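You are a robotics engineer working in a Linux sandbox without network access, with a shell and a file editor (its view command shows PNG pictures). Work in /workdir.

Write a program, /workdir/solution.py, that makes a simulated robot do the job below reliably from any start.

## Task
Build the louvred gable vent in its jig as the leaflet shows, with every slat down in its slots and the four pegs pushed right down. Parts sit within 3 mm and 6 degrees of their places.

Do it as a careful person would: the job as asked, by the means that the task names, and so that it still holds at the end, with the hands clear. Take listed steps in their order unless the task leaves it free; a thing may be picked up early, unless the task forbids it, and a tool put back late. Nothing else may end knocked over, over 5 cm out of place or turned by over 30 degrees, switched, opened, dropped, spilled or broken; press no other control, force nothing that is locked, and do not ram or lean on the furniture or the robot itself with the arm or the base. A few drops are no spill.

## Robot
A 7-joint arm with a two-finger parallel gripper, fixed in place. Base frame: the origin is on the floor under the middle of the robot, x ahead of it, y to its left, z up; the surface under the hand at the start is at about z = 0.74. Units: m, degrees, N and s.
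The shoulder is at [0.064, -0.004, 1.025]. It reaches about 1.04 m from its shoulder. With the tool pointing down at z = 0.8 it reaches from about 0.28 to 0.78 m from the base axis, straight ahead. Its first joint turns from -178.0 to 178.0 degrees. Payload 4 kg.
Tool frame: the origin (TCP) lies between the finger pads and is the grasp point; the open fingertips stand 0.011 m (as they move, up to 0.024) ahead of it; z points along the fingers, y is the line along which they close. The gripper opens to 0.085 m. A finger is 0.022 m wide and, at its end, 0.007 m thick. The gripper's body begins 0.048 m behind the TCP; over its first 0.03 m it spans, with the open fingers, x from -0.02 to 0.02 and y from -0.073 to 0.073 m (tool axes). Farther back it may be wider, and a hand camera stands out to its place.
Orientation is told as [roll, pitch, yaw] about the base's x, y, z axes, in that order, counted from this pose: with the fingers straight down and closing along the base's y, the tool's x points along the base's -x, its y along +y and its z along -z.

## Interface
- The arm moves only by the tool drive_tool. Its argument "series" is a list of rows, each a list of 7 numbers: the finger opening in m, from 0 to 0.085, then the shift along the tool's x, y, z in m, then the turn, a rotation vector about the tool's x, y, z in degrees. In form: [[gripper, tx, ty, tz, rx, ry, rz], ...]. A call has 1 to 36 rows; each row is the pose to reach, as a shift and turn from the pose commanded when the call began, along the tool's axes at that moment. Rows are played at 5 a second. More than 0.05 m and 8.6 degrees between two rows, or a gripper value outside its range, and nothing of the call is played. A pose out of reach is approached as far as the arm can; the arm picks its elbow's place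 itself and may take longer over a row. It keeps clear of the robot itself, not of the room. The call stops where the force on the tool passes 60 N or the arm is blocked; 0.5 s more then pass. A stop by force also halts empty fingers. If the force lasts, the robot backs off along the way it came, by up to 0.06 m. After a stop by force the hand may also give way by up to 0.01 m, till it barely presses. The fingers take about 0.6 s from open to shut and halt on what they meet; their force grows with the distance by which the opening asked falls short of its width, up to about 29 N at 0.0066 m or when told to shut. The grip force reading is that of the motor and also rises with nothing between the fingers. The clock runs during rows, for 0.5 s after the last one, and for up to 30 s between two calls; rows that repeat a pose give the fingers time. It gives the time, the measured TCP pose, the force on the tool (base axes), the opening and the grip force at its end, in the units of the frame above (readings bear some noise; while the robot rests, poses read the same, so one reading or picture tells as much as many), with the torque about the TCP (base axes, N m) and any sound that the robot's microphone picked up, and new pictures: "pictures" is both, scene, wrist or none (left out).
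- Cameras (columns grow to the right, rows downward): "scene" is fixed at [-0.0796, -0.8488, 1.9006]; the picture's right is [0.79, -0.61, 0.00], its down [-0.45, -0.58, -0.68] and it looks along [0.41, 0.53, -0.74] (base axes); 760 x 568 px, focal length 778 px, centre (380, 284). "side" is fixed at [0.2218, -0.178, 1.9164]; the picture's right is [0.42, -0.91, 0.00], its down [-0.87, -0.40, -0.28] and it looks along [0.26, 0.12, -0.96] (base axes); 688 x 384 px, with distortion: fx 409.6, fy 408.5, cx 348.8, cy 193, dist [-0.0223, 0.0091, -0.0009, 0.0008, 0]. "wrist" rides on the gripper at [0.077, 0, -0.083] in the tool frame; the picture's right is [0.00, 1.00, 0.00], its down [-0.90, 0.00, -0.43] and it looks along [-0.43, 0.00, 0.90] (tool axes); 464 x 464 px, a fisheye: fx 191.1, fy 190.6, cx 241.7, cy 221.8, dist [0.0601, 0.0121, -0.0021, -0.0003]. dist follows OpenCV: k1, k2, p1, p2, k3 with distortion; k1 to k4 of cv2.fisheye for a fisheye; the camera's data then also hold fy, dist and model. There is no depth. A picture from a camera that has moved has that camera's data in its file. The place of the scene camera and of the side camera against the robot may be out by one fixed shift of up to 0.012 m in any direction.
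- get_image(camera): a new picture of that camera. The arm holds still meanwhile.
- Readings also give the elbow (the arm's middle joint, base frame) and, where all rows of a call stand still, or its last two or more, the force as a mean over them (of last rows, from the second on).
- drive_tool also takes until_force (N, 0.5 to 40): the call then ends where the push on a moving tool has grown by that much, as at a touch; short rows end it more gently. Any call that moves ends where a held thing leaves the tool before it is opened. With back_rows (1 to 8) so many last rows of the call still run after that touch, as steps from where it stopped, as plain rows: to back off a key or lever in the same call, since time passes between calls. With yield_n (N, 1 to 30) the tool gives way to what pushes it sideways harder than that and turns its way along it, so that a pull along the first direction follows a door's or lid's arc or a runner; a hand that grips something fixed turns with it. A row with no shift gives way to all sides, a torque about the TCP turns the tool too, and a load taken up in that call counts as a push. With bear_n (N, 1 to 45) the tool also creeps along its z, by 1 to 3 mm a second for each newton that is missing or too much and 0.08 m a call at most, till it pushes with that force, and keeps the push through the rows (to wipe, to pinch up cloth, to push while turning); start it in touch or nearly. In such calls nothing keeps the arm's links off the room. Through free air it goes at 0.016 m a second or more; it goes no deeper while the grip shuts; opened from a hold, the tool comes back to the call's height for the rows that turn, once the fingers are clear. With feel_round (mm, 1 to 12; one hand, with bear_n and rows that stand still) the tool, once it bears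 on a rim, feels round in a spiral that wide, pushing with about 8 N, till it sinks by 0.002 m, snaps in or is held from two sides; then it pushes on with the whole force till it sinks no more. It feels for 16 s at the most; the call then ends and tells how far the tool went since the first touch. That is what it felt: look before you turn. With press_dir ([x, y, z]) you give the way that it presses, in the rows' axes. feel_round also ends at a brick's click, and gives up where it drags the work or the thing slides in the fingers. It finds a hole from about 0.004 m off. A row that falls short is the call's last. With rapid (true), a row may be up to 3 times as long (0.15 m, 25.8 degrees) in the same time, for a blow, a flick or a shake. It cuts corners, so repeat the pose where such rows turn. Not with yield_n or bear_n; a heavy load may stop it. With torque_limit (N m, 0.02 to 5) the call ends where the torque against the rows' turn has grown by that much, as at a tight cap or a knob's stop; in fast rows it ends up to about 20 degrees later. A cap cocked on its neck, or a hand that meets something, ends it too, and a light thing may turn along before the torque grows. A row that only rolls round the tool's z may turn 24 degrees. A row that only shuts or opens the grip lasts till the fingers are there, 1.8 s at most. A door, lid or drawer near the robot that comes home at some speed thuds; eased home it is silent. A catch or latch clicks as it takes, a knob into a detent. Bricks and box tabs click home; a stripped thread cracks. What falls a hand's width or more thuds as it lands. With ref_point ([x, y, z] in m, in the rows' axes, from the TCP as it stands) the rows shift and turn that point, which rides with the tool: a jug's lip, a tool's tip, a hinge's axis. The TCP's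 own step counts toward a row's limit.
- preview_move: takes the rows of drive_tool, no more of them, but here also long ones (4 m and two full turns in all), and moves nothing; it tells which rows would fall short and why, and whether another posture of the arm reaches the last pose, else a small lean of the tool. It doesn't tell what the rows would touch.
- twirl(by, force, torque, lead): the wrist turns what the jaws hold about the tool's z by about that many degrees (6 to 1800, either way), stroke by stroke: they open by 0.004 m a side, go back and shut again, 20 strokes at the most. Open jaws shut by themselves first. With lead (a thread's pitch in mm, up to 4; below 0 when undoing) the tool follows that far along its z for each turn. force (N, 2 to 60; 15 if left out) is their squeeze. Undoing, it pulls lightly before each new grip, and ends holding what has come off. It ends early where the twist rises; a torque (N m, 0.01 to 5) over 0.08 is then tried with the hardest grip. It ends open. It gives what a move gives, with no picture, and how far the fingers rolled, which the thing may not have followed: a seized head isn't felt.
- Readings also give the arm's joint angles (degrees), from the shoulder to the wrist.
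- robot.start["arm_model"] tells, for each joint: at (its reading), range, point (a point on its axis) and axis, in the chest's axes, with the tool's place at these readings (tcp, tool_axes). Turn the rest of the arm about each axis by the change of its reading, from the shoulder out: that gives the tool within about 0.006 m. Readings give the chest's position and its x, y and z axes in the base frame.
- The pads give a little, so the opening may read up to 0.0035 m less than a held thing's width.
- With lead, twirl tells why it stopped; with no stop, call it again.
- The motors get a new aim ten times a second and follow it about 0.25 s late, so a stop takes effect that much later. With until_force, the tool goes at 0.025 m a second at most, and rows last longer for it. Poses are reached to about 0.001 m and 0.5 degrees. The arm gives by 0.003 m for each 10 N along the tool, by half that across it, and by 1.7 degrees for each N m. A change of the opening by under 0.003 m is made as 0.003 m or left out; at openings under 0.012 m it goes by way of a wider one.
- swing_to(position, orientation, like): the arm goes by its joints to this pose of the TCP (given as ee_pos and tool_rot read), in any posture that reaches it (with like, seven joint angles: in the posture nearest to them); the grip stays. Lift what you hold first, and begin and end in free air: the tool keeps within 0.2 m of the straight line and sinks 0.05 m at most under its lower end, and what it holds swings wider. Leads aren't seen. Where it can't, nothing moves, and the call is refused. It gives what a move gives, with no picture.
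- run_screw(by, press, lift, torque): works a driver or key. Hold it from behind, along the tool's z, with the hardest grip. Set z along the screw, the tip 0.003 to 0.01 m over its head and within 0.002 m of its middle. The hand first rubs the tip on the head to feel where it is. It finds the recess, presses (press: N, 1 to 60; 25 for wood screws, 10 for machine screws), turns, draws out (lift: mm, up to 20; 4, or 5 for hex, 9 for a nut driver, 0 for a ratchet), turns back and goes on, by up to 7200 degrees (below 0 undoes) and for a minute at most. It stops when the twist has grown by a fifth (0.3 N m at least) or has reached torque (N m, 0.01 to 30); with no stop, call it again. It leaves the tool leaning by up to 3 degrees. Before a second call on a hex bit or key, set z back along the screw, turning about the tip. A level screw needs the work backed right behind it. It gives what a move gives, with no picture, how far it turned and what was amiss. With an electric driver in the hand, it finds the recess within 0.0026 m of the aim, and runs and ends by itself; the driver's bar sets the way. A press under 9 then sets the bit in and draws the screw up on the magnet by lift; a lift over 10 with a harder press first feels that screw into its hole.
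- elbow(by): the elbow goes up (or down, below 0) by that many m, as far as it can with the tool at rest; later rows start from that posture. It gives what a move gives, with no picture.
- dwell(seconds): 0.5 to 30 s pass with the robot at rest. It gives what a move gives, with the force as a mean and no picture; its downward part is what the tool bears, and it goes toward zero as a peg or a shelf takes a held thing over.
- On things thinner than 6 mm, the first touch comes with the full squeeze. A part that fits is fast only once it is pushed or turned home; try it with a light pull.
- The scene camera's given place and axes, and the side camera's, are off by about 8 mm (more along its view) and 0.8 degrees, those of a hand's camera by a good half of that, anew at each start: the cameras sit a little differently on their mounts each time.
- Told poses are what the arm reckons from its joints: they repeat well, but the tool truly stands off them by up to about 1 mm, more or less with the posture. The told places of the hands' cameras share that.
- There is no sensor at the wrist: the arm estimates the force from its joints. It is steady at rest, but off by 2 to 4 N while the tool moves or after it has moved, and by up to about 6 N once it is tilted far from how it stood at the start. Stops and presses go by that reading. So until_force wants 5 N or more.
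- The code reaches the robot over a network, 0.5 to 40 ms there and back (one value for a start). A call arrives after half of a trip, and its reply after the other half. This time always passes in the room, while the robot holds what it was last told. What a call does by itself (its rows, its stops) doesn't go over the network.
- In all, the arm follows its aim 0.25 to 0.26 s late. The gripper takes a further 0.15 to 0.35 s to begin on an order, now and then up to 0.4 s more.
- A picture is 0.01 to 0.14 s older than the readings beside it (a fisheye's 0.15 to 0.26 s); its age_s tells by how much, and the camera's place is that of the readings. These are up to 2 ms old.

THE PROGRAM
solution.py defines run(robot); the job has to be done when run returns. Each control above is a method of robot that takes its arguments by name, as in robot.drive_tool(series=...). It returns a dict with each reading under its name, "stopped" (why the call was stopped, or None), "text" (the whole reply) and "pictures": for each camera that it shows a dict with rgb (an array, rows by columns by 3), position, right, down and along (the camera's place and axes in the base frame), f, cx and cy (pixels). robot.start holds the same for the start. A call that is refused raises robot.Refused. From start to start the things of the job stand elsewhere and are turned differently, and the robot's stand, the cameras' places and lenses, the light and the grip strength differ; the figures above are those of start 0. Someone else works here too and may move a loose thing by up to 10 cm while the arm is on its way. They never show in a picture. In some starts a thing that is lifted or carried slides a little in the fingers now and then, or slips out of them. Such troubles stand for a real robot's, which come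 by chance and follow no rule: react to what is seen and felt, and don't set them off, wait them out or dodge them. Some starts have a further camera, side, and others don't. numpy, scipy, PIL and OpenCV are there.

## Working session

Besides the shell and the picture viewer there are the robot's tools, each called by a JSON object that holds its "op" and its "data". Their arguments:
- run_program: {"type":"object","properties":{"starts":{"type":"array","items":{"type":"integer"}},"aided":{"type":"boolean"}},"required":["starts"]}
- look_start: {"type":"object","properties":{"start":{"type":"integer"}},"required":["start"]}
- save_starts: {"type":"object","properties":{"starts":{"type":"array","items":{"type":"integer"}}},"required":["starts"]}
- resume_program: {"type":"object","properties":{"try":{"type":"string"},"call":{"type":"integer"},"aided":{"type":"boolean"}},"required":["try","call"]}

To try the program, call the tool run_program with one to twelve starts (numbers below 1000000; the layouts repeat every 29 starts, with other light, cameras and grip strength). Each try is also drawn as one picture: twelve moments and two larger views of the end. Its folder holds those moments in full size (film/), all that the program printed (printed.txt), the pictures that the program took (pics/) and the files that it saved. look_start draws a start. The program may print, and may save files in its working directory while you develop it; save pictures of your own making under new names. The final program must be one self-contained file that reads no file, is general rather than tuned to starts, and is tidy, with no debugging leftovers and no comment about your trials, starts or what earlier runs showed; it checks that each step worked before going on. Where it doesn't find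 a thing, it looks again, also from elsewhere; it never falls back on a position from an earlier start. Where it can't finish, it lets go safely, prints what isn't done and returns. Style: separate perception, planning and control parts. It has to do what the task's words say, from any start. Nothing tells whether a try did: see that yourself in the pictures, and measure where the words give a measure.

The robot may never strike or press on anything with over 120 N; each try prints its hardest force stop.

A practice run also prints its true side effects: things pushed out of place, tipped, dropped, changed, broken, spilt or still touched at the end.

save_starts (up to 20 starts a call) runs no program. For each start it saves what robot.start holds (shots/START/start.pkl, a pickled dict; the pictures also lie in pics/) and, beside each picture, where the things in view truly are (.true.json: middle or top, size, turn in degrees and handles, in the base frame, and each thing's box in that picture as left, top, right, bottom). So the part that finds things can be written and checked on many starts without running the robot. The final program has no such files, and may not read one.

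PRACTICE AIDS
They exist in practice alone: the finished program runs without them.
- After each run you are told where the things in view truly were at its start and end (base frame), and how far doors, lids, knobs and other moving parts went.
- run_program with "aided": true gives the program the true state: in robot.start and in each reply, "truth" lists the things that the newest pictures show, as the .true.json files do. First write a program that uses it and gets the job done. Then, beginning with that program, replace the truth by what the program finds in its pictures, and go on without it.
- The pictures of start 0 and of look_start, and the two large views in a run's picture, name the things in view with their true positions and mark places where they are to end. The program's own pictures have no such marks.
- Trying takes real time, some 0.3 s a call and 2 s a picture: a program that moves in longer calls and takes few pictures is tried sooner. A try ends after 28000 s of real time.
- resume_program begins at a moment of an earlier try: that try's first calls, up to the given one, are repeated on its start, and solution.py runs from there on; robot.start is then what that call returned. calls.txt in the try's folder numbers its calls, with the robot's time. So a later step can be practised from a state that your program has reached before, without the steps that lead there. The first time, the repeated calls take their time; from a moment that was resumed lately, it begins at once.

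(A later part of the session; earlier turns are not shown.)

```bash
cd /workdir; sed -n 1,420p solution.py
```

```text
"""Builds the louvred gable vent in its jig.

The file has five parts: geometry helpers, models of the kit, perception (edge fits in pictures of
the wrist camera), planning (kinematics, clearances, grasps), and control (arm moves and the job).
Lengths are in metres and angles in degrees, except in the part drawings, which are in millimetres.
"""
import collections
import contextlib
import copy
import functools
import itertools

import cv2
import numpy as np
from scipy.spatial import cKDTree
from scipy.spatial.transform import Rotation

# ----------------------------------------------------------------------------------------------
# Geometry
# ----------------------------------------------------------------------------------------------

MM = 0.001
X, Y, Z = np.eye(3)
TOOL_DOWN = np.diag([-1.0, 1.0, -1.0, 1.0])


def shift(x=0.0, y=0.0, z=0.0):
    """The 4x4 pose of a pure shift."""
    pose = np.eye(4)
    pose[:3, 3] = x, y, z
    return pose


def turn(vector):
    """The 4x4 pose of a pure turn, given as a rotation vector in degrees."""
    pose = np.eye(4)
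    angle = float(np.linalg.norm(vector))
    if angle > 1e-9:
        x, y, z = np.asarray(vector) / angle
        cross = np.array([[0, -z, y], [z, 0, -x], [-y, x, 0]])
        angle = np.radians(angle)
        pose[:3, :3] += np.sin(angle) * cross + (1 - np.cos(angle)) * cross @ cross
    return pose


def turn_about(vector, pivot):
    return shift(*pivot) @ turn(vector) @ shift(*-np.asarray(pivot))


def inverse(pose):
    result = np.eye(4)
    result[:3, :3] = pose[:3, :3].T
    result[:3, 3] = -pose[:3, :3].T @ pose[:3, 3]
    return result


def apply(pose, points):
    return np.asarray(points) @ pose[:3, :3].T + pose[:3, 3]


def rotation_vector(pose):
    return Rotation.from_matrix(pose[:3, :3]).as_rotvec(degrees=True)


def angle_between(first, second):
    return float(np.linalg.norm(rotation_vector(inverse(first) @ second)))


def distance_between(first, second):
    return float(np.linalg.norm(first[:3, 3] - second[:3, 3]))


def blend(first, second, share):
    """The pose that lies the given share of the way from the first to the second."""
    step = inverse(first) @ second
    return first @ shift(*step[:3, 3] * share) @ turn(rotation_vector(step) * share)


def unit(vectors):
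    return vectors / np.maximum(np.linalg.norm(vectors, axis=-1, keepdims=True), 1e-12)


def heading(vector):
    return float(np.degrees(np.arctan2(vector[1], vector[0])))


def pose_from_axes(position, x_axis, y_axis, z_axis):
    pose = shift(*position)
    pose[:3, :3] = Rotation.from_matrix(np.column_stack([x_axis, y_axis, z_axis])).as_matrix()
    return pose


def tool_pose(reading):
    """The pose of the tool in a reading of the robot."""
    pose = shift(*reading["ee_pos"])
    pose[:3, :3] = Rotation.from_euler("xyz", reading["tool_rot"], degrees=True).as_matrix()
    return pose @ TOOL_DOWN


def camera_pose(picture):
    """The pose that is told for the camera of a picture."""
    return pose_from_axes(*(picture[key] for key in ("position", "right", "down", "along")))


def tool_angles(pose):
    return Rotation.from_matrix((pose @ TOOL_DOWN)[:3, :3]).as_euler("xyz", degrees=True)


# ----------------------------------------------------------------------------------------------
# Models of the kit and of the hand
# ----------------------------------------------------------------------------------------------

TABLE_Z = 0.74
BOARD = 12.0            # thickness of the jig's board
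JAMB_Y, RAIL_X = 77.0, 140.0    # places of jambs and rails, from the middle of the jig
SLOT_XS = -5.25 + 38.0 * (np.arange(6) - 2.5)     # where the slots cross a jamb's half height
SLOT_UP = unit(X + Z)   # the way out of a slot
HOLE = 6.4              # radius of the peg holes
PLAY = 0.004            # how far the top of a slat can give way in the rack

# Spreads of what is known before a fit: shifts (m) and turns (degrees) along the parent's axes.
LYING = (0.02, 0.02, 0.0001, 0.01, 0.01, 10)
LEANING = (0.01, 0.01, 0.01, 10, 10, 10)
IN_RACK = (0.003, 0.003, 0.0002, 1, 1, 2)
IN_HOLE = (0.003, 0.003, 0.0002, 1, 1, 1)
SEATED = (0.0004, 0.0004, 0.00005, 0.01, 0.01, 0.15)
RELEASED = (0.002, 0.002, 0.002, 1, 1, 1)
MOUNTED = (0.01, 0.01, 0.01, 0.7, 0.7, 0.7)
PINCHED = (0.0003, 0.0001, 0.0001, 0.1, 0.1, 0.1)
SLIDDEN = (0.005, 0.0002, 0.005, 0.3, 5, 0.15)


def prism_edges(outline, axis, low, high):
    """Edges (start, end, normal, other normal) of an outline drawn out along an axis."""
    def point(corner, height):
        return np.roll([height, corner[0], corner[1]], axis).astype(float)

    corners = np.array(outline, float)
    following = np.roll(corners, -1, axis=0)
    if np.sum(corners[:, 0] * following[:, 1] - corners[:, 1] * following[:, 0]) < 0:
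        return prism_edges(outline[::-1], axis, low, high)
    normals = [unit(point((dy, -dx), 0)) for dx, dy in following - corners]
    along, edges = np.eye(3)[axis], []
    for k, (start, end) in enumerate(zip(corners, following)):
        edges += [(point(start, low), point(end, low), normals[k], -along),
                  (point(start, high), point(end, high), normals[k], along),
                  (point(start, low), point(start, high), normals[k], normals[k - 1])]
    return edges


def box_edges(low, high):
    outline = [(low[0], low[1]), (high[0], low[1]), (high[0], high[1]), (low[0], high[1])]
    return prism_edges(outline, 2, low[2], high[2])


def rim_edges(centre, radius, face, solid=False):
    """Short edges round a hole in a face, or round the end of a solid rod."""
    edges = []
    for angle in np.radians(np.arange(0, 360, 22.5)):
        out = np.cos(angle) * X + np.sin(angle) * Y
        middle, step = np.add(centre, radius * out), 0.1 * np.cross(Z, out)
        edges.append((middle - step, middle + step, face, out if solid else face))
    return edges


def both_ends(low, high):
    """A box and its mirror image in x."""
    return [(low, high), ((-high[0], low[1], low[2]), (-low[0], high[1], high[2]))]


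def box_frame(low, high):
    """Points along the twelve edges of a box."""
    steps = [np.linspace(a, b, 2 + int((b - a) / 0.012)) for a, b in zip(low, high)]
    grid = np.array(list(itertools.product(*steps)))
    return grid[np.sum((grid == low) | (grid == high), axis=1) >= 2]


def box_pieces(low, high):
    """The corners of the short pieces into which a box is cut to draw it through a fisheye."""
    cuts = [np.linspace(a, b, 2 + int((b - a) / 0.06)) for a, b in zip(low, high)]
    spans = itertools.product(*(zip(cut, cut[1:]) for cut in cuts))
    return [list(itertools.product(*span)) for span in spans]


class Shape:
    """A rigid thing as sampled edges, which pictures show, and boxes, which hide and collide."""

    def __init__(self, name, edges, boxes, spacing=3.0, lathe=(), colour="wood"):
        self.name, self.colour = name, colour
        self.lathe = np.array(lathe) * MM       # heights and radii, if it is round about z
        self.boxes = np.array(boxes, float) * MM
        self.low, self.high = self.boxes[:, 0].min(axis=0), self.boxes[:, 1].max(axis=0)
        self.size = self.high - self.low
        self.corners = np.array(list(itertools.product(*zip(self.low, self.high))))
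        rows = []
        for number, (start, end, normal, other) in enumerate(edges):
            length = np.linalg.norm(end - start)
            count = max(1, int((length - 3) / spacing))
            for place in np.linspace(2.5, length - 2.5, count) if count > 1 else [length / 2]:
                tangent = (end - start) / length
                rows.append([*(start + place * tangent) * MM, *tangent, *normal, *other, number])
        self.samples = np.array(rows).reshape(-1, 13)
        self.shell = np.vstack([box_frame(low, high) for low, high in self.boxes] + [self.boxes.mean(axis=1)])
        self.pieces = np.vstack([box_pieces(low, high) for low, high in self.boxes])

    def samples_from(self, eye):
        """Rows of point, tangent, two face normals and edge number, as seen from a point."""
        if not len(self.lathe):
            return self.samples
        front, rows = unit(eye * [1, 1, 0]), [self.samples]
        heights = np.arange(self.low[2] + 0.0015, self.high[2] - 0.003, 0.003)
        radii = np.interp(heights, *self.lathe.T)
        lean = min(0.9, radii.max() / max(np.linalg.norm(eye[:2]), 1e-6))
        for side in (-1, 1):
            out = side * np.sqrt(1 - lean ** 2) * np.cross(Z, front) + lean * front
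            rows += [[*(radius * out + height * Z), *Z, *front, *front, 100 + side]
                     for height, radius in zip(heights, radii)]
        return np.vstack(rows)

    def marks(self):
        """A few dozen of the samples, spread evenly over the places and directions of the edges."""
        keys, chosen = np.hstack([self.samples[:, :3], 0.02 * np.abs(self.samples[:, 3:6])]), [0]
        while len(chosen) < 48:
            chosen.append(int(cKDTree(keys[chosen]).query(keys)[0].argmax()))
        return self.samples[chosen]

    def marks_from(self, eyes, ups):
        """Points, tangents and weights of a few edges, for many eyes and upward directions at once."""
        if not len(self.lathe):
            points, faces = self.marks[:, :3], self.marks[:, 6:12].reshape(-1, 2, 3)
            facing = np.einsum("nki,kfi->nkf", unit(eyes[:, None] - points), faces).max(axis=2) > 0.1
            on_top = np.einsum("ni,kfi->nkf", ups, faces).max(axis=2) > 0.5
            return points, self.marks[:, 3:6], facing * np.where(on_top, 1, 0.4)
        front = unit(eyes * [1, 1, 0])[:, None]
        aside, heights = np.cross(Z, front), np.linspace(self.low[2], self.high[2], 7)[:, None]
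        radii = np.interp(heights, *self.lathe.T)
        ends = heights[::6] * Z - np.sign(heights[::6] * eyes[:, None, 2:]) * radii[::6] * front
        points = np.hstack([heights * Z + radii * aside, heights * Z - radii * aside, ends])
        return points, np.hstack([np.tile(Z, (len(eyes), 14, 1)), aside, aside]), np.repeat([2, 4], [14, 2])


def jamb_shape(name, side):
    """A jamb, notches up, with its slots in the face that looks along side * y."""
    outline = [(-25, -164), (-25, 164), (25, 164), (25, 152.35), (0, 152.35), (0, 127.65),
               (25, 127.65), (25, -127.65), (0, -127.65), (0, -152.35), (25, -152.35), (25, -164)]
    edges = [edge for edge in prism_edges(outline, 1, -12, 12)
             if not np.allclose((edge[0] + edge[1]) / 2, (0, 12 * side, 25))]
    face, across, last = side * Y, np.cross(Y, SLOT_UP), -127.65
    for x in SLOT_XS:
        lip, middle = x + 16.3, np.array([x, 12 * side, 0])
        edges += [(np.array([last, 12 * side, 25]), np.array([lip, 12 * side, 25]), Z, face),
                  (np.array([lip, 4 * side, 25]), np.array([lip, 12 * side, 25]), Z, across),
                  (np.array([lip, 4 * side, 25]), np.array([lip + 15, 4 * side, 25]), Z, face)]
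        for wall in (-4.25 * across, 4.25 * across):
            edges.append((middle + wall - 25 * SLOT_UP, middle + wall + 20 * SLOT_UP, face, face))
        last = lip + 18
    for x in (-RAIL_X, RAIL_X):
        edges += rim_edges((x, 0, 0), HOLE - 0.2, Z) + rim_edges((x, 0, -25), HOLE - 0.2, -Z)
    boxes = [((-164, -12, -25), (164, 12, 0)), ((-127.65, -12, -25), (127.65, 12, 25))]
    return Shape(name, edges, boxes + both_ends((152.35, -12, -25), (164, 12, 25)), colour="red")


def rail_shape():
    outline = [(25, -100.6), (25, 100.6), (-25, 100.6), (-25, 89.5), (0.5, 89.5), (0.5, 64.3),
               (-25, 64.3), (-25, -64.3), (0.5, -64.3), (0.5, -89.5), (-25, -89.5), (-25, -100.6)]
    edges = prism_edges(outline, 1, -11.92, 11.92)
    for x in (-JAMB_Y, JAMB_Y):
        edges += rim_edges((x, 0, 25), HOLE + 0.1, Z) + rim_edges((x, 0, 0.5), HOLE + 0.1, -Z)
    boxes = [((-100.6, -12, 0.5), (100.6, 12, 25)), ((-64.3, -12, -25), (64.3, 12, 25))]
    return Shape("rail", edges, boxes + both_ends((89.5, -12, -25), (100.6, 12, 25)))


def strip_shape():
    edges = box_edges((-157.8, -15.85, -7.5), (157.8, 15.85, 7.5))
    for x, side in itertools.product((-RAIL_X, RAIL_X), (-1, 1)):
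        edges += rim_edges((x, 0, 7.5 * side), HOLE + 0.1, side * Z)
    return Shape("cover strip", edges, [((-158, -16, -7.5), (158, 16, 7.5))])


def slat_shape():
    outline = [(-27.6, -69), (-27.6, 69), (-24.6, 71.7), (24.6, 71.7), (27.6, 69), (27.6, -69),
               (24.6, -71.7), (-24.6, -71.7)]
    boxes = [((-69, -4, -28), (69, 4, 28)), ((-72, -4, -25), (72, 4, 25))]
    return Shape("slat", prism_edges(outline, 1, -3.7, 3.7), boxes)


def peg_shape():
    """A peg with its pointed end down."""
    edges = rim_edges((0, 0, 42.2), 5.3, Z, solid=True) + rim_edges((0, 0, -42.5), 3, -Z, solid=True)
    boxes = [((-4.2, -4.2, -37), (4.2, 4.2, 42.5)), ((-6, -0.5, -31), (6, 0.5, 41)),
             ((-0.5, -6, -31), (0.5, 6, 41)), ((-2.1, -2.1, -42.5), (2.1, 2.1, -37))]
    return Shape("peg", edges, boxes, lathe=[(-42.5, 3), (-31, 6), (42.5, 6)])


def block_shape(name, size):
    half = np.array(size) / 2
    return Shape(name, box_edges(-half, half), [(-half, half)])


def leaflet_shape():
    """The sheet, with the room behind it that its stand takes up."""
    edges = box_edges((-210, -148.5, -0.5), (210, 148.5, 0.5))
    return Shape("leaflet", edges, [((-210, -148.5, -120), (210, 148.5, 0.5))], spacing=12.0)


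def jig_shape():
    """The board with its four pockets; the origin is on the table under its middle."""
    board = ((-181.7, -105.8, 0), (181.7, 105.8, BOARD))
    edges, boxes = [edge for edge in box_edges(*board) if edge[0][2] + edge[1][2] > BOARD], [board]
    top = BOARD + 13.7
    for y in (-JAMB_Y, JAMB_Y):
        outline = [(153.2, y - 24.8), (179.8, y - 24.8), (179.8, y + 24.8), (153.2, y + 24.8),
                   (153.2, y + 12.65), (164.65, y + 12.65), (164.65, y - 12.65), (153.2, y - 12.65)]
        for end in (-1, 1):
            pocket = prism_edges([(end * a, b) for a, b in outline], 2, BOARD, top)
            edges += [edge for edge in pocket if edge[0][2] + edge[1][2] > 2 * BOARD]
        boxes += (both_ends((153.2, y - 24.8, BOARD), (179.8, y - 12.65, top))
                  + both_ends((153.2, y + 12.65, BOARD), (179.8, y + 24.8, top))
                  + both_ends((164.65, y - 24.8, BOARD), (179.8, y + 24.8, top)))
    return Shape("jig", edges, boxes)


def fingertip(opening):
    """How far the fingertips stand ahead of the TCP."""
    return float(np.sqrt(0.0572 ** 2 - (opening / 2 - 0.005) ** 2) - 0.0335)


def hand_boxes(opening):
    """Boxes that hold the fingers, the gripper's body and the wrist, in the tool frame."""
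    half, tip = opening / 2 / MM, fingertip(opening) / MM
    finger = [((-11.5, half, tip - 5), (11.5, half + 7.5, tip)),
              ((-11.5, half, tip - 14), (11.5, half + 10, tip - 5)),
              ((-11.5, half, tip - 39), (11.5, half + 14, tip - 14)),
              ((-16, half + 1, tip - 46), (16, half + 25, tip - 36)),
              ((-20, half * 0.75, -62), (20, half + 33, tip - 44))]
    mirrored = [((low[0], -high[1], low[2]), (high[0], -low[1], high[2])) for low, high in finger]
    body = [((-20, -66 - half / 6, -95), (20, 66 + half / 6, -54)),
            ((-38, -43, -150), (38, 43, -64)), ((-48, -48, -340), (48, 48, -150))]
    return finger + mirrored + body


@functools.lru_cache(maxsize=None)
def hand_shape(opening):
    camera = [((55, -25, -125), (102, 25, -72)), ((35, -48, -210), (100, 48, -125))]
    return Shape("hand", [], hand_boxes(opening) + camera)


CAMERA_PLACE = np.array([0.077, 0, -0.083])      # about where the wrist camera rides, in the tool frame

JIG, RAIL, STRIP, SLAT, PEG = jig_shape(), rail_shape(), strip_shape(), slat_shape(), peg_shape()
BACK_JAMB, FRONT_JAMB = jamb_shape("back jamb", -1), jamb_shape("front jamb", 1)
PARTS = FRONT_JAMB, SLAT, RAIL, STRIP, PEG
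SMALL = SLAT, PEG       # parts that the camera can't place well while they are in the hand
PEG_BLOCK = block_shape("peg block", (148, 40, 32))
SLAT_RACK = block_shape("slat rack", (90, 214, 26))
LEAFLET = leaflet_shape()
LEAFLET_LEAN = shift(z=0.006) @ turn(60 * X) @ shift(y=0.1485)     # from the middle of its foot
BACK_SEAT = shift(0, JAMB_Y * MM, (BOARD + 25) * MM)


class Body:
    """A thing at a pose: in the base frame, or in the tool frame while it is held."""

    def __init__(self, shape, pose, freedom=LYING, held=False):
        self.shape, self.pose, self.freedom, self.held = shape, pose, freedom, held
        self.holder = None      # the rack or block in which it stands
        self.astray = False     # whether it has been dropped, or left short of its seat
        self.lost_at = None     # its pose when it went missing
        self.tried = []         # the tool poses with which the hand has gone for it

    @property
    def centre(self):
        return self.pose[:3, 3]

    @property
    def axis(self):
        """The direction of its length."""
        return self.pose[:3, np.argmax(self.shape.size)]

    @property
    def footing(self):
        """The frame on the table under it."""
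        return on_table(*self.centre[:2], heading(self.pose[:3, 0]))

    @property
    def level_attitude(self):
        """Its turn in space, if it sank down on the face that is lowest."""
        attitude = shift(*-self.centre) @ self.pose
        if self.shape is PEG:
            attitude = attitude @ turn(heading(attitude[2]) * Z)
        axis = np.argmax(np.abs(attitude[2, :3]))
        up = attitude[:3, axis] * np.sign(attitude[2, axis])
        return turn(np.degrees(np.arccos(min(up[2], 1))) * unit(np.cross(up, Z))) @ attitude

    @property
    def lowest(self):
        return float(apply(self.pose, self.shape.shell)[:, 2].min())

    @property
    def highest(self):
        return float(apply(self.pose, self.shape.shell)[:, 2].max())


def resting(shape, attitude=np.eye(4), x=0.0, y=0.0, z=0.0, freedom=LYING):
    """A body on a level surface, at a place given in millimetres."""
    return Body(shape, shift(x * MM, y * MM, z * MM - Body(shape, attitude).lowest) @ attitude, freedom)


def placed(group, frame):
    return [Body(body.shape, frame @ body.pose, body.freedom) for body in group]


def on_table(x, y, angle):
    return shift(x, y, TABLE_Z) @ turn(angle * Z)


def distances_to_boxes(points, boxes):
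    outside = np.maximum(boxes[:, None, 0] - points, points - boxes[:, None, 1])
    return np.linalg.norm(np.maximum(outside, 0), axis=2) + np.minimum(outside.max(axis=2), 0)
```

```bash
cd /workdir; cp solution.py dev/clean_031.py; cp -r src dev/src_v10; md5sum solution.py
```

```text
04a1e8df05b7b0dfeefd6a8f48468665  solution.py
```

{"op": "run_program", "data": {"starts": [601,602,603,604,605,606,607,608,609,610,611,612]}}

```text
start 601: the program ran to its end; ended at 914 s after 385 calls; force stops 0; side effects: none; picture: runs/031_start601/film.png
truly, at the start (base frame, m): front jamb middle [0.327, 0.239, 0.765], turned -32.0 degrees; louvre slat middle [0.164, 0.617, 0.776], turned -19.0 degrees; louvre slat middle [0.198, 0.605, 0.776], turned -19.0 degrees; louvre slat middle [0.232, 0.593, 0.776], turned -19.0 degrees; louvre slat middle [0.266, 0.581, 0.776], turned -19.0 degrees; louvre slat middle [0.3, 0.57, 0.776], turned -19.0 degrees; louvre slat middle [0.334, 0.558, 0.776], turned -19.0 degrees; notched rail middle [0.602, 0.093, 0.765], turned 40.0 degrees; notched rail middle [0.679, 0.064, 0.765], turned 44.0 degrees; cover strip middle [0.759, 0.052, 0.747], turned 44.0 degrees; cover strip middle [0.826, -0.027, 0.747], turned 33.0 degrees; tall peg middle [0.134, 0.48, 0.79], turned -45.0 degrees; tall peg middle [0.16, 0.454, 0.79], turned -45.0 degrees; tall peg middle [0.185, 0.429, 0.79], turned -45.0 degrees; tall peg middle [0.21, 0.403, 0.79], turned -45.0 degrees
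truly, at the end (base frame, m): front jamb middle [0.451, 0.268, 0.777], turned -45.0 degrees; louvre slat middle [0.436, 0.393, 0.777], turned -45.0 degrees; louvre slat middle [0.462, 0.365, 0.777], turned -45.0 degrees; louvre slat middle [0.489, 0.339, 0.777], turned -45.0 degrees; louvre slat middle [0.516, 0.312, 0.777], turned -45.0 degrees; louvre slat middle [0.543, 0.285, 0.777], turned -45.0 degrees; louvre slat middle [0.569, 0.257, 0.777], turned -45.0 degrees; notched rail middle [0.605, 0.223, 0.777], turned 45.0 degrees; notched rail middle [0.407, 0.422, 0.777], turned 45.0 degrees; cover strip middle [0.561, 0.377, 0.81], turned 135.0 degrees; cover strip middle [0.452, 0.268, 0.81], turned 135.0 degrees; tall peg middle [0.659, 0.278, 0.795], turned -42.0 degrees; tall peg middle [0.462, 0.476, 0.795], turned -48.0 degrees; tall peg middle [0.55, 0.169, 0.794], turned -61.0 degrees; tall peg middle [0.352, 0.367, 0.794], turned -47.0 degrees; back jamb middle [0.56, 0.377, 0.777], turned -45.0 degrees
Trouble with slat 6: it slipped out of the fingers.

start 602: the program ran to its end; ended at 959 s after 407 calls; force stops 0; side effects: none; picture: runs/031_start602/film.png
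truly, at the start (base frame, m): front jamb middle [0.369, -0.039, 0.765], turned 95.0 degrees; louvre slat middle [0.686, 0.421, 0.776], turned -94.0 degrees; louvre slat middle [0.684, 0.385, 0.776], turned -94.0 degrees; louvre slat middle [0.681, 0.349, 0.776], turned -94.0 degrees; louvre slat middle [0.678, 0.313, 0.776], turned -94.0 degrees; louvre slat middle [0.675, 0.277, 0.776], turned -94.0 degrees; louvre slat middle [0.673, 0.241, 0.776], turned -94.0 degrees; notched rail middle [0.401, -0.252, 0.765], turned -11.0 degrees; notched rail middle [0.476, -0.337, 0.765], turned -4.0 degrees; cover strip middle [0.506, -0.392, 0.747], turned 0.0 degrees; cover strip middle [0.596, -0.551, 0.747], turned -4.0 degrees; tall peg middle [0.54, 0.332, 0.79], turned -129.0 degrees; tall peg middle [0.517, 0.304, 0.79], turned -129.0 degrees; tall peg middle [0.495, 0.276, 0.79], turned -129.0 degrees; tall peg middle [0.472, 0.248, 0.79], turned -129.0 degrees; back jamb middle [0.612, -0.03, 0.777], turned -90.0 degrees
truly, at the end (base frame, m): front jamb middle [0.458, -0.03, 0.777], turned -90.0 degrees; louvre slat middle [0.536, -0.121, 0.777], turned -90.0 degrees; louvre slat middle [0.536, -0.083, 0.777], turned -90.0 degrees; louvre slat middle [0.536, -0.045, 0.777], turned -90.0 degrees; louvre slat middle [0.536, -0.007, 0.777], turned -90.0 degrees; louvre slat middle [0.536, 0.031, 0.777], turned -90.0 degrees; louvre slat middle [0.537, 0.069, 0.777], turned -90.0 degrees; notched rail middle [0.536, 0.111, 0.777], turned 0.0 degrees; notched rail middle [0.536, -0.169, 0.777], turned 0.0 degrees; cover strip middle [0.613, -0.029, 0.81], turned 90.0 degrees; cover strip middle [0.459, -0.029, 0.81], turned 90.0 degrees; tall peg middle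 [0.612, -0.17, 0.795], turned -114.0 degrees; tall peg middle [0.613, 0.11, 0.795], turned -121.0 degrees; tall peg middle [0.459, -0.169, 0.795], turned -123.0 degrees; tall peg middle [0.459, 0.111, 0.795], turned -118.0 degrees; narrow peg block middle [0.506, 0.29, 0.756], turned -129.0 degrees
Trouble with cover strip 2: it slipped out of the fingers.
Trouble with cover strip 2: it slipped out of the fingers.

start 603: the program ran to its end; ended at 909 s after 378 calls; force stops 0; side effects: none; picture: runs/031_start603/film.png
truly, at the start (base frame, m): front jamb middle [0.225, 0.372, 0.765], turned 133.0 degrees; louvre slat middle [0.283, 0.658, 0.776], turned -67.0 degrees; louvre slat middle [0.297, 0.625, 0.776], turned -67.0 degrees; louvre slat middle [0.311, 0.592, 0.776], turned -67.0 degrees; louvre slat middle [0.325, 0.559, 0.776], turned -67.0 degrees; louvre slat middle [0.338, 0.526, 0.776], turned -67.0 degrees; louvre slat middle [0.352, 0.492, 0.776], turned -67.0 degrees; notched rail middle [0.485, 0.175, 0.765], turned -56.0 degrees; notched rail middle [0.733, 0.193, 0.765], turned 23.0 degrees; cover strip middle [0.762, 0.079, 0.747], turned 44.0 degrees; cover strip middle [0.823, -0.005, 0.747], turned -141.0 degrees; tall peg middle [0.19, 0.505, 0.79], turned -52.0 degrees; tall peg middle [0.213, 0.476, 0.79], turned -52.0 degrees; tall peg middle [0.235, 0.448, 0.79], turned -52.0 degrees; tall peg middle [0.257, 0.42, 0.79], turned -52.0 degrees; narrow peg block middle [0.224, 0.462, 0.756], turned -52.0 degrees
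truly, at the end (base frame, m): front jamb middle [0.486, 0.303, 0.777], turned -45.0 degrees; louvre slat middle [0.471, 0.428, 0.777], turned 135.0 degrees; louvre slat middle [0.497, 0.401, 0.777], turned 135.0 degrees; louvre slat middle [0.524, 0.374, 0.777], turned 135.0 degrees; louvre slat middle [0.552, 0.348, 0.777], turned -45.0 degrees; louvre slat middle [0.579, 0.321, 0.777], turned -45.0 degrees; louvre slat middle [0.605, 0.294, 0.777], turned -45.0 degrees; notched rail middle [0.442, 0.457, 0.777], turned -135.0 degrees; notched rail middle [0.64, 0.259, 0.777], turned 45.0 degrees; cover strip middle [0.595, 0.413, 0.81], turned 135.0 degrees; cover strip middle [0.487, 0.304, 0.81], turned -45.0 degrees; tall peg middle [0.387, 0.403, 0.795], turned 150.0 degrees; tall peg middle [0.586, 0.205, 0.795], turned 146.0 degrees; tall peg middle [0.496, 0.512, 0.795], turned 148.0 degrees; tall peg middle [0.694, 0.313, 0.795], turned -137.0 degrees; narrow peg block middle [0.224, 0.462, 0.756], turned -52.0 degrees

start 604: the program ran to its end; ended at 906 s after 373 calls; force stops 0; side effects: none; picture: runs/031_start604/film.png
truly, at the start (base frame, m): front jamb middle [0.319, 0.261, 0.765], turned -66.0 degrees; louvre slat middle [0.185, 0.661, 0.776], turned -23.0 degrees; louvre slat middle [0.218, 0.647, 0.776], turned -23.0 degrees; louvre slat middle [0.251, 0.633, 0.776], turned -23.0 degrees; louvre slat middle [0.285, 0.618, 0.776], turned -23.0 degrees; louvre slat middle [0.318, 0.604, 0.776], turned -23.0 degrees; louvre slat middle [0.351, 0.59, 0.776], turned -23.0 degrees; notched rail middle [0.612, 0.151, 0.765], turned 25.0 degrees; notched rail middle [0.79, -0.065, 0.765], turned 40.0 degrees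; cover strip middle [0.718, 0.1, 0.747], turned 44.0 degrees; cover strip middle [0.792, 0.055, 0.747], turned 43.0 degrees; tall peg middle [0.052, 0.504, 0.79], turned -12.0 degrees; tall peg middle [0.087, 0.497, 0.79], turned -12.0 degrees; tall peg middle [0.123, 0.489, 0.79], turned -12.0 degrees; tall peg middle [0.158, 0.482, 0.79], turned -12.0 degrees; back jamb middle [0.525, 0.412, 0.777], turned -45.0 degrees
truly, at the end (base frame, m): front jamb middle [0.416, 0.303, 0.777], turned -45.0 degrees; louvre slat middle [0.535, 0.294, 0.777], turned -45.0 degrees; louvre slat middle [0.508, 0.32, 0.777], turned -45.0 degrees; louvre slat middle [0.482, 0.348, 0.777], turned -45.0 degrees; louvre slat middle [0.454, 0.374, 0.777], turned -45.0 degrees; louvre slat middle [0.428, 0.401, 0.777], turned -45.0 degrees; louvre slat middle [0.401, 0.428, 0.777], turned -45.0 degrees; notched rail middle [0.371, 0.457, 0.777], turned 45.0 degrees; notched rail middle [0.569, 0.259, 0.777], turned 45.0 degrees; cover strip middle [0.525, 0.413, 0.81], turned 135.0 degrees; cover strip middle [0.416, 0.304, 0.81], turned 135.0 degrees; tall peg middle [0.317, 0.403, 0.794], turned 134.0 degrees; tall peg middle [0.515, 0.205, 0.795], turned 134.0 degrees; tall peg middle [0.426, 0.511, 0.795], turned 132.0 degrees; tall peg middle [0.624, 0.313, 0.795], turned 129.0 degrees; back jamb middle [0.525, 0.412, 0.777], turned -45.0 degrees

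start 605: the program ran to its end; ended at 926 s after 384 calls; force stops 0; side effects: none; picture: runs/031_start605/film.png
truly, at the start (base frame, m): front jamb middle [0.307, -0.033, 0.765], turned 93.0 degrees; louvre slat middle [0.607, 0.359, 0.776], turned -68.0 degrees; louvre slat middle [0.62, 0.325, 0.776], turned -68.0 degrees; louvre slat middle [0.634, 0.292, 0.776], turned -68.0 degrees; louvre slat middle [0.647, 0.258, 0.776], turned -68.0 degrees; louvre slat middle [0.661, 0.225, 0.776], turned -68.0 degrees; louvre slat middle [0.674, 0.192, 0.776], turned -68.0 degrees; notched rail middle [0.382, -0.224, 0.765], turned -78.0 degrees; notched rail middle [0.491, -0.377, 0.765], turned 177.0 degrees; cover strip middle [0.533, -0.439, 0.747], turned -1.0 degrees; cover strip middle [0.522, -0.553, 0.747], turned 179.0 degrees; tall peg middle [0.439, 0.318, 0.79], turned -82.0 degrees; tall peg middle [0.444, 0.282, 0.79], turned -82.0 degrees; tall peg middle [0.448, 0.247, 0.79], turned -82.0 degrees; tall peg middle [0.453, 0.211, 0.79], turned -82.0 degrees; narrow peg block middle [0.446, 0.264, 0.756], turned -82.0 degrees
truly, at the end (base frame, m): front jamb middle [0.458, -0.08, 0.777], turned -90.0 degrees; louvre slat middle [0.536, -0.171, 0.777], turned -90.0 degrees; louvre slat middle [0.535, -0.133, 0.777], turned -90.0 degrees; louvre slat middle [0.535, -0.095, 0.777], turned -90.0 degrees; louvre slat middle [0.536, -0.057, 0.777], turned -90.0 degrees; louvre slat middle [0.536, -0.019, 0.777], turned -90.0 degrees; louvre slat middle [0.536, 0.019, 0.777], turned -90.0 degrees; notched rail middle [0.536, 0.06, 0.777], turned 0.0 degrees; notched rail middle [0.536, -0.22, 0.777], turned 180.0 degrees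; cover strip middle [0.459, -0.079, 0.81], turned 90.0 degrees; cover strip middle [0.612, -0.08, 0.81], turned -90.0 degrees; tall peg middle [0.459, 0.061, 0.795], turned 86.0 degrees; tall peg middle [0.459, -0.219, 0.795], turned 76.0 degrees; tall peg middle [0.613, 0.06, 0.795], turned 85.0 degrees; tall peg middle [0.612, -0.22, 0.794], turned 84.0 degrees; back jamb middle [0.612, -0.08, 0.777], turned -90.0 degrees

start 606: the program ran to its end; ended at 944 s after 403 calls; force stops 0; side effects: none; picture: runs/031_start606/film.png
truly, at the start (base frame, m): front jamb middle [0.361, 0.258, 0.765], turned -44.0 degrees; louvre slat middle [0.26, 0.684, 0.776], turned -54.0 degrees; louvre slat middle [0.281, 0.655, 0.776], turned -54.0 degrees; louvre slat middle [0.303, 0.626, 0.776], turned -54.0 degrees; louvre slat middle [0.324, 0.596, 0.776], turned -54.0 degrees; louvre slat middle [0.345, 0.567, 0.776], turned -54.0 degrees; louvre slat middle [0.366, 0.538, 0.776], turned -54.0 degrees; notched rail middle [0.675, 0.166, 0.765], turned 38.0 degrees; notched rail middle [0.722, 0.127, 0.765], turned 45.0 degrees; cover strip middle [0.787, 0.094, 0.747], turned 45.0 degrees; cover strip middle [0.844, -0.021, 0.747], turned 71.0 degrees; tall peg middle [0.187, 0.537, 0.79], turned -55.0 degrees; tall peg middle [0.208, 0.507, 0.79], turned -55.0 degrees; tall peg middle [0.229, 0.478, 0.79], turned -55.0 degrees; tall peg middle [0.249, 0.448, 0.79], turned -55.0 degrees; narrow peg block middle [0.218, 0.492, 0.756], turned -55.0 degrees
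truly, at the end (base frame, m): front jamb middle [0.487, 0.303, 0.777], turned -45.0 degrees; louvre slat middle [0.605, 0.293, 0.777], turned -45.0 degrees; louvre slat middle [0.578, 0.32, 0.777], turned -45.0 degrees; louvre slat middle [0.552, 0.348, 0.777], turned -45.0 degrees; louvre slat middle [0.526, 0.374, 0.777], turned -45.0 degrees; louvre slat middle [0.499, 0.401, 0.777], turned -45.0 degrees; louvre slat middle [0.472, 0.428, 0.777], turned -45.0 degrees; notched rail middle [0.641, 0.259, 0.777], turned 45.0 degrees; notched rail middle [0.443, 0.457, 0.777], turned 45.0 degrees; cover strip middle [0.595, 0.412, 0.81], turned 135.0 degrees; cover strip middle [0.487, 0.303, 0.81], turned 135.0 degrees; tall peg middle [0.388, 0.402, 0.795], turned 136.0 degrees; tall peg middle [0.586, 0.204, 0.795], turned 135.0 degrees; tall peg middle [0.496, 0.511, 0.795], turned 137.0 degrees; tall peg middle [0.694, 0.313, 0.795], turned -147.0 degrees; back jamb middle [0.595, 0.412, 0.777], turned -45.0 degrees
Trouble with cover strip 1: it is not where it was.

start 607: the program ran to its end; ended at 1092 s after 441 calls; force stops 0; side effects: none; picture: runs/031_start607/film.png
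truly, at the start (base frame, m): front jamb middle [0.341, -0.159, 0.765], turned -84.0 degrees; louvre slat middle [0.499, 0.333, 0.776], turned -57.0 degrees; louvre slat middle [0.519, 0.303, 0.776], turned -57.0 degrees; louvre slat middle [0.538, 0.273, 0.776], turned -57.0 degrees; louvre slat middle [0.558, 0.242, 0.776], turned -57.0 degrees; louvre slat middle [0.577, 0.212, 0.776], turned -57.0 degrees; louvre slat middle [0.597, 0.182, 0.776], turned -57.0 degrees; notched rail middle [0.634, -0.34, 0.765], turned 18.0 degrees; notched rail middle [0.416, -0.261, 0.765], turned 95.0 degrees; cover strip middle [0.476, -0.421, 0.747], turned 0.0 degrees; cover strip middle [0.491, -0.585, 0.747], turned -43.0 degrees; tall peg middle [0.411, 0.178, 0.79], turned -95.0 degrees; tall peg middle [0.408, 0.142, 0.79], turned -95.0 degrees; tall peg middle [0.404, 0.106, 0.79], turned -95.0 degrees; tall peg middle [0.401, 0.07, 0.79], turned -95.0 degrees; back jamb middle [0.612, -0.08, 0.777], turned -90.0 degrees
truly, at the end (base frame, m): front jamb middle [0.458, -0.08, 0.777], turned -90.0 degrees; louvre slat middle [0.534, -0.171, 0.777], turned -90.0 degrees; louvre slat middle [0.536, -0.133, 0.777], turned -90.0 degrees; louvre slat middle [0.536, -0.095, 0.777], turned -90.0 degrees; louvre slat middle [0.535, -0.057, 0.777], turned -90.0 degrees; louvre slat middle [0.536, -0.019, 0.777], turned -90.0 degrees; louvre slat middle [0.535, 0.019, 0.777], turned -90.0 degrees; notched rail middle [0.536, -0.22, 0.777], turned 0.0 degrees; notched rail middle [0.535, 0.06, 0.777], turned -180.0 degrees; cover strip middle [0.612, -0.079, 0.81], turned 90.0 degrees; cover strip middle [0.458, -0.08, 0.81], turned 90.0 degrees; tall peg middle [0.613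, -0.22, 0.795], turned -94.0 degrees; tall peg middle [0.612, 0.06, 0.795], turned -90.0 degrees; tall peg middle [0.458, -0.22, 0.795], turned -98.0 degrees; tall peg middle [0.458, 0.06, 0.795], turned -95.0 degrees; narrow peg block middle [0.406, 0.124, 0.756], turned -96.0 degrees
Trouble with slat 6: it slipped out of the fingers.
Trouble with cover strip 1: it slipped out of the fingers.

start 608: the program ran to its end; ended at 875 s after 373 calls; force stops 0; side effects: none; picture: runs/031_start608/film.png
truly, at the start (base frame, m): front jamb middle [0.398, 0.21, 0.765], turned -33.0 degrees; louvre slat middle [0.251, 0.632, 0.776], turned -46.0 degrees; louvre slat middle [0.276, 0.606, 0.776], turned -46.0 degrees; louvre slat middle [0.301, 0.58, 0.776], turned -46.0 degrees; louvre slat middle [0.326, 0.554, 0.776], turned -46.0 degrees; louvre slat middle [0.351, 0.528, 0.776], turned -46.0 degrees; louvre slat middle [0.375, 0.501, 0.776], turned -46.0 degrees; notched rail middle [0.56, 0.092, 0.765], turned 45.0 degrees; notched rail middle [0.675, 0.11, 0.765], turned 61.0 degrees; cover strip middle [0.699, 0.01, 0.747], turned 41.0 degrees; cover strip middle [0.85, -0.012, 0.747], turned 31.0 degrees; tall peg middle [0.152, 0.542, 0.79], turned -46.0 degrees; tall peg middle [0.177, 0.516, 0.79], turned -46.0 degrees; tall peg middle [0.202, 0.49, 0.79], turned -46.0 degrees; tall peg middle [0.227, 0.464, 0.79], turned -46.0 degrees; narrow peg block middle [0.189, 0.503, 0.756], turned -46.0 degrees
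truly, at the end (base frame, m): front jamb middle [0.451, 0.268, 0.777], turned -45.0 degrees; louvre slat middle [0.436, 0.393, 0.777], turned -45.0 degrees; louvre slat middle [0.463, 0.366, 0.777], turned -45.0 degrees; louvre slat middle [0.49, 0.339, 0.777], turned -45.0 degrees; louvre slat middle [0.517, 0.313, 0.777], turned -45.0 degrees; louvre slat middle [0.544, 0.286, 0.777], turned -45.0 degrees; louvre slat middle [0.57, 0.258, 0.777], turned -45.0 degrees; notched rail middle [0.605, 0.224, 0.777], turned 45.0 degrees; notched rail middle [0.407, 0.422, 0.777], turned 45.0 degrees; cover strip middle [0.56, 0.377, 0.81], turned 135.0 degrees; cover strip middle [0.452, 0.268, 0.81], turned 135.0 degrees; tall peg middle [0.352, 0.367, 0.795], turned 142.0 degrees; tall peg middle [0.55, 0.169, 0.795], turned 134.0 degrees; tall peg middle [0.461, 0.476, 0.794], turned 136.0 degrees; tall peg middle [0.659, 0.278, 0.795], turned 134.0 degrees; back jamb middle [0.56, 0.377, 0.777], turned -45.0 degrees

start 609: the program ran to its end; ended at 1025 s after 427 calls; force stops 0; side effects: none; picture: runs/031_start609/film.png
truly, at the start (base frame, m): front jamb middle [0.36, -0.07, 0.765], turned -104.0 degrees; louvre slat middle [0.693, 0.416, 0.776], turned -100.0 degrees; louvre slat middle [0.686, 0.38, 0.776], turned -100.0 degrees; louvre slat middle [0.68, 0.345, 0.776], turned -100.0 degrees; louvre slat middle [0.673, 0.309, 0.776], turned -100.0 degrees; louvre slat middle [0.667, 0.274, 0.776], turned -100.0 degrees; louvre slat middle [0.661, 0.239, 0.776], turned -100.0 degrees; notched rail middle [0.507, -0.278, 0.765], turned 179.0 degrees; notched rail middle [0.49, -0.325, 0.765], turned 0.0 degrees; cover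 strip middle [0.594, -0.378, 0.747], turned -178.0 degrees; cover strip middle [0.543, -0.486, 0.747], turned 0.0 degrees; tall peg middle [0.422, 0.382, 0.79], turned -93.0 degrees; tall peg middle [0.42, 0.346, 0.79], turned -93.0 degrees; tall peg middle [0.418, 0.31, 0.79], turned -93.0 degrees; tall peg middle [0.416, 0.274, 0.79], turned -93.0 degrees; back jamb middle [0.612, -0.03, 0.777], turned -90.0 degrees
truly, at the end (base frame, m): front jamb middle [0.458, -0.03, 0.777], turned -90.0 degrees; louvre slat middle [0.535, -0.121, 0.777], turned -90.0 degrees; louvre slat middle [0.535, -0.083, 0.777], turned -90.0 degrees; louvre slat middle [0.535, -0.045, 0.777], turned -90.0 degrees; louvre slat middle [0.536, 0.069, 0.777], turned -90.0 degrees; louvre slat middle [0.536, 0.031, 0.777], turned -90.0 degrees; louvre slat middle [0.535, -0.007, 0.777], turned -90.0 degrees; notched rail middle [0.536, 0.111, 0.777], turned 180.0 degrees; notched rail middle [0.536, -0.17, 0.777], turned 0.0 degrees; cover strip middle [0.459, -0.029, 0.81], turned -90.0 degrees; cover strip middle [0.613, -0.029, 0.81], turned 90.0 degrees; tall peg middle [0.459, 0.111, 0.795], turned 105.0 degrees; tall peg middle [0.459, -0.169, 0.795], turned 82.0 degrees; tall peg middle [0.613, 0.111, 0.795], turned 89.0 degrees; tall peg middle [0.613, -0.17, 0.795], turned 85.0 degrees; back jamb middle [0.612, -0.03, 0.777], turned -90.0 degrees
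Trouble with slat 1: it is not where it was.
Trouble with peg 4: it slipped out of the fingers.

start 610: the program ran to its end; ended at 915 s after 386 calls; force stops 0; side effects: none; picture: runs/031_start610/film.png
truly, at the start (base frame, m): front jamb middle [0.397, 0.283, 0.765], turned 148.0 degrees; louvre slat middle [0.245, 0.626, 0.776], turned -28.0 degrees; louvre slat middle [0.277, 0.609, 0.776], turned -28.0 degrees; louvre slat middle [0.309, 0.592, 0.776], turned -28.0 degrees; louvre slat middle [0.341, 0.575, 0.776], turned -28.0 degrees; louvre slat middle [0.372, 0.558, 0.776], turned -28.0 degrees; louvre slat middle [0.404, 0.541, 0.776], turned -28.0 degrees; notched rail middle [0.659, 0.194, 0.765], turned 45.0 degrees; notched rail middle [0.715, 0.168, 0.765], turned -133.0 degrees; cover strip middle [0.754, 0.088, 0.747], turned 52.0 degrees; cover strip middle [0.822, -0.015, 0.747], turned 35.0 degrees; tall peg middle [0.151, 0.517, 0.79], turned -54.0 degrees; tall peg middle [0.172, 0.488, 0.79], turned -54.0 degrees; tall peg middle [0.194, 0.459, 0.79], turned -54.0 degrees; tall peg middle [0.215, 0.43, 0.79], turned -54.0 degrees
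truly, at the end (base frame, m): front jamb middle [0.487, 0.303, 0.777], turned -45.0 degrees; louvre slat middle [0.605, 0.293, 0.777], turned -45.0 degrees; louvre slat middle [0.579, 0.32, 0.777], turned -45.0 degrees; louvre slat middle [0.552, 0.347, 0.777], turned -45.0 degrees; louvre slat middle [0.525, 0.374, 0.777], turned -45.0 degrees; louvre slat middle [0.498, 0.401, 0.777], turned -45.0 degrees; louvre slat middle [0.472, 0.428, 0.777], turned -45.0 degrees; notched rail middle [0.641, 0.259, 0.777], turned 45.0 degrees; notched rail middle [0.443, 0.457, 0.777], turned -135.0 degrees; cover strip middle [0.596, 0.411, 0.81], turned 135.0 degrees; cover strip middle [0.487, 0.303, 0.81], turned 135.0 degrees; tall peg middle [0.388, 0.402, 0.795], turned 137.0 degrees; tall peg middle [0.586, 0.204, 0.795], turned 131.0 degrees; tall peg middle [0.497, 0.511, 0.795], turned 136.0 degrees; tall peg middle [0.695, 0.313, 0.795], turned -150.0 degrees; back jamb middle [0.596, 0.412, 0.777], turned -45.0 degrees
Trouble with cover strip 1: it is not where it was.

start 611: the program ran to its end; ended at 900 s after 375 calls; force stops 0; side effects: none; picture: runs/031_start611/film.png
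truly, at the start (base frame, m): front jamb middle [0.224, 0.293, 0.765], turned -42.0 degrees; louvre slat middle [0.102, 0.684, 0.776], turned -20.0 degrees; louvre slat middle [0.135, 0.672, 0.776], turned -20.0 degrees; louvre slat middle [0.169, 0.659, 0.776], turned -20.0 degrees; louvre slat middle [0.203, 0.647, 0.776], turned -20.0 degrees; louvre slat middle [0.237, 0.634, 0.776], turned -20.0 degrees; louvre slat middle [0.27, 0.622, 0.776], turned -20.0 degrees; notched rail middle [0.638, 0.226, 0.765], turned 71.0 degrees; notched rail middle [0.444, 0.2, 0.765], turned -50.0 degrees; cover strip middle [0.671, 0.064, 0.747], turned 53.0 degrees; cover strip middle [0.815, 0.037, 0.747], turned 41.0 degrees; tall peg middle [0.053, 0.572, 0.79], turned -64.0 degrees; tall peg middle [0.069, 0.54, 0.79], turned -64.0 degrees; tall peg middle [0.085, 0.508, 0.79], turned -64.0 degrees; tall peg middle [0.101, 0.475, 0.79], turned -64.0 degrees; narrow peg block middle [0.077, 0.524, 0.756], turned -64.0 degrees
truly, at the end (base frame, m): front jamb middle [0.381, 0.338, 0.777], turned -45.0 degrees; louvre slat middle [0.499, 0.328, 0.777], turned -45.0 degrees; louvre slat middle [0.472, 0.355, 0.777], turned -45.0 degrees; louvre slat middle [0.446, 0.383, 0.777], turned -45.0 degrees; louvre slat middle [0.418, 0.409, 0.777], turned -45.0 degrees; louvre slat middle [0.392, 0.436, 0.777], turned -45.0 degrees; louvre slat middle [0.366, 0.464, 0.777], turned -45.0 degrees; notched rail middle [0.534, 0.294, 0.777], turned 45.0 degrees; notched rail middle [0.336, 0.492, 0.777], turned -135.0 degrees; cover strip middle [0.489, 0.448, 0.81], turned 135.0 degrees; cover strip middle [0.381, 0.339, 0.81], turned 135.0 degrees; tall peg middle [0.282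, 0.437, 0.794], turned 138.0 degrees; tall peg middle [0.48, 0.239, 0.795], turned 135.0 degrees; tall peg middle [0.39, 0.547, 0.794], turned 135.0 degrees; tall peg middle [0.588, 0.349, 0.795], turned 133.0 degrees; back jamb middle [0.489, 0.448, 0.777], turned -45.0 degrees

start 612: the program ran to its end; ended at 968 s after 386 calls; force stops 0; side effects: none; picture: runs/031_start612/film.png
truly, at the start (base frame, m): front jamb middle [0.345, -0.172, 0.765], turned 85.0 degrees; louvre slat middle [0.505, 0.31, 0.776], turned -88.0 degrees; louvre slat middle [0.506, 0.274, 0.776], turned -88.0 degrees; louvre slat middle [0.507, 0.238, 0.776], turned -88.0 degrees; louvre slat middle [0.509, 0.202, 0.776], turned -88.0 degrees; louvre slat middle [0.51, 0.166, 0.776], turned -88.0 degrees; louvre slat middle [0.511, 0.13, 0.776], turned -88.0 degrees; notched rail middle [0.518, -0.375, 0.765], turned -3.0 degrees; notched rail middle [0.51, -0.429, 0.765], turned -1.0 degrees; cover strip middle [0.545, -0.519, 0.747], turned -174.0 degrees; cover strip middle [0.496, -0.627, 0.747], turned -175.0 degrees; tall peg middle [0.366, 0.199, 0.79], turned -93.0 degrees; tall peg middle [0.364, 0.163, 0.79], turned -93.0 degrees; tall peg middle [0.362, 0.127, 0.79], turned -93.0 degrees; tall peg middle [0.36, 0.091, 0.79], turned -93.0 degrees; back jamb middle [0.612, -0.13, 0.777], turned -90.0 degrees
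truly, at the end (base frame, m): front jamb middle [0.458, -0.13, 0.777], turned -90.0 degrees; louvre slat middle [0.536, -0.031, 0.777], turned -90.0 degrees; louvre slat middle [0.536, -0.069, 0.777], turned -90.0 degrees; louvre slat middle [0.536, -0.107, 0.777], turned -90.0 degrees; louvre slat middle [0.536, -0.145, 0.777], turned -90.0 degrees; louvre slat middle [0.536, -0.183, 0.777], turned -90.0 degrees; louvre slat middle [0.535, -0.221, 0.777], turned -90.0 degrees; notched rail middle [0.536, 0.01, 0.777], turned 0.0 degrees; notched rail middle [0.535, -0.27, 0.777], turned 0.0 degrees; cover strip middle [0.612, -0.13, 0.81], turned -90.0 degrees; cover strip middle [0.458, -0.13, 0.81], turned -90.0 degrees; tall peg middle [0.458, 0.01, 0.795], turned 89.0 degrees; tall peg middle [0.458, -0.27, 0.795], turned 89.0 degrees; tall peg middle [0.612, 0.01, 0.795], turned 89.0 degrees; tall peg middle [0.612, -0.27, 0.794], turned 90.0 degrees; narrow peg block middle [0.363, 0.145, 0.756], turned -93.0 degrees
```

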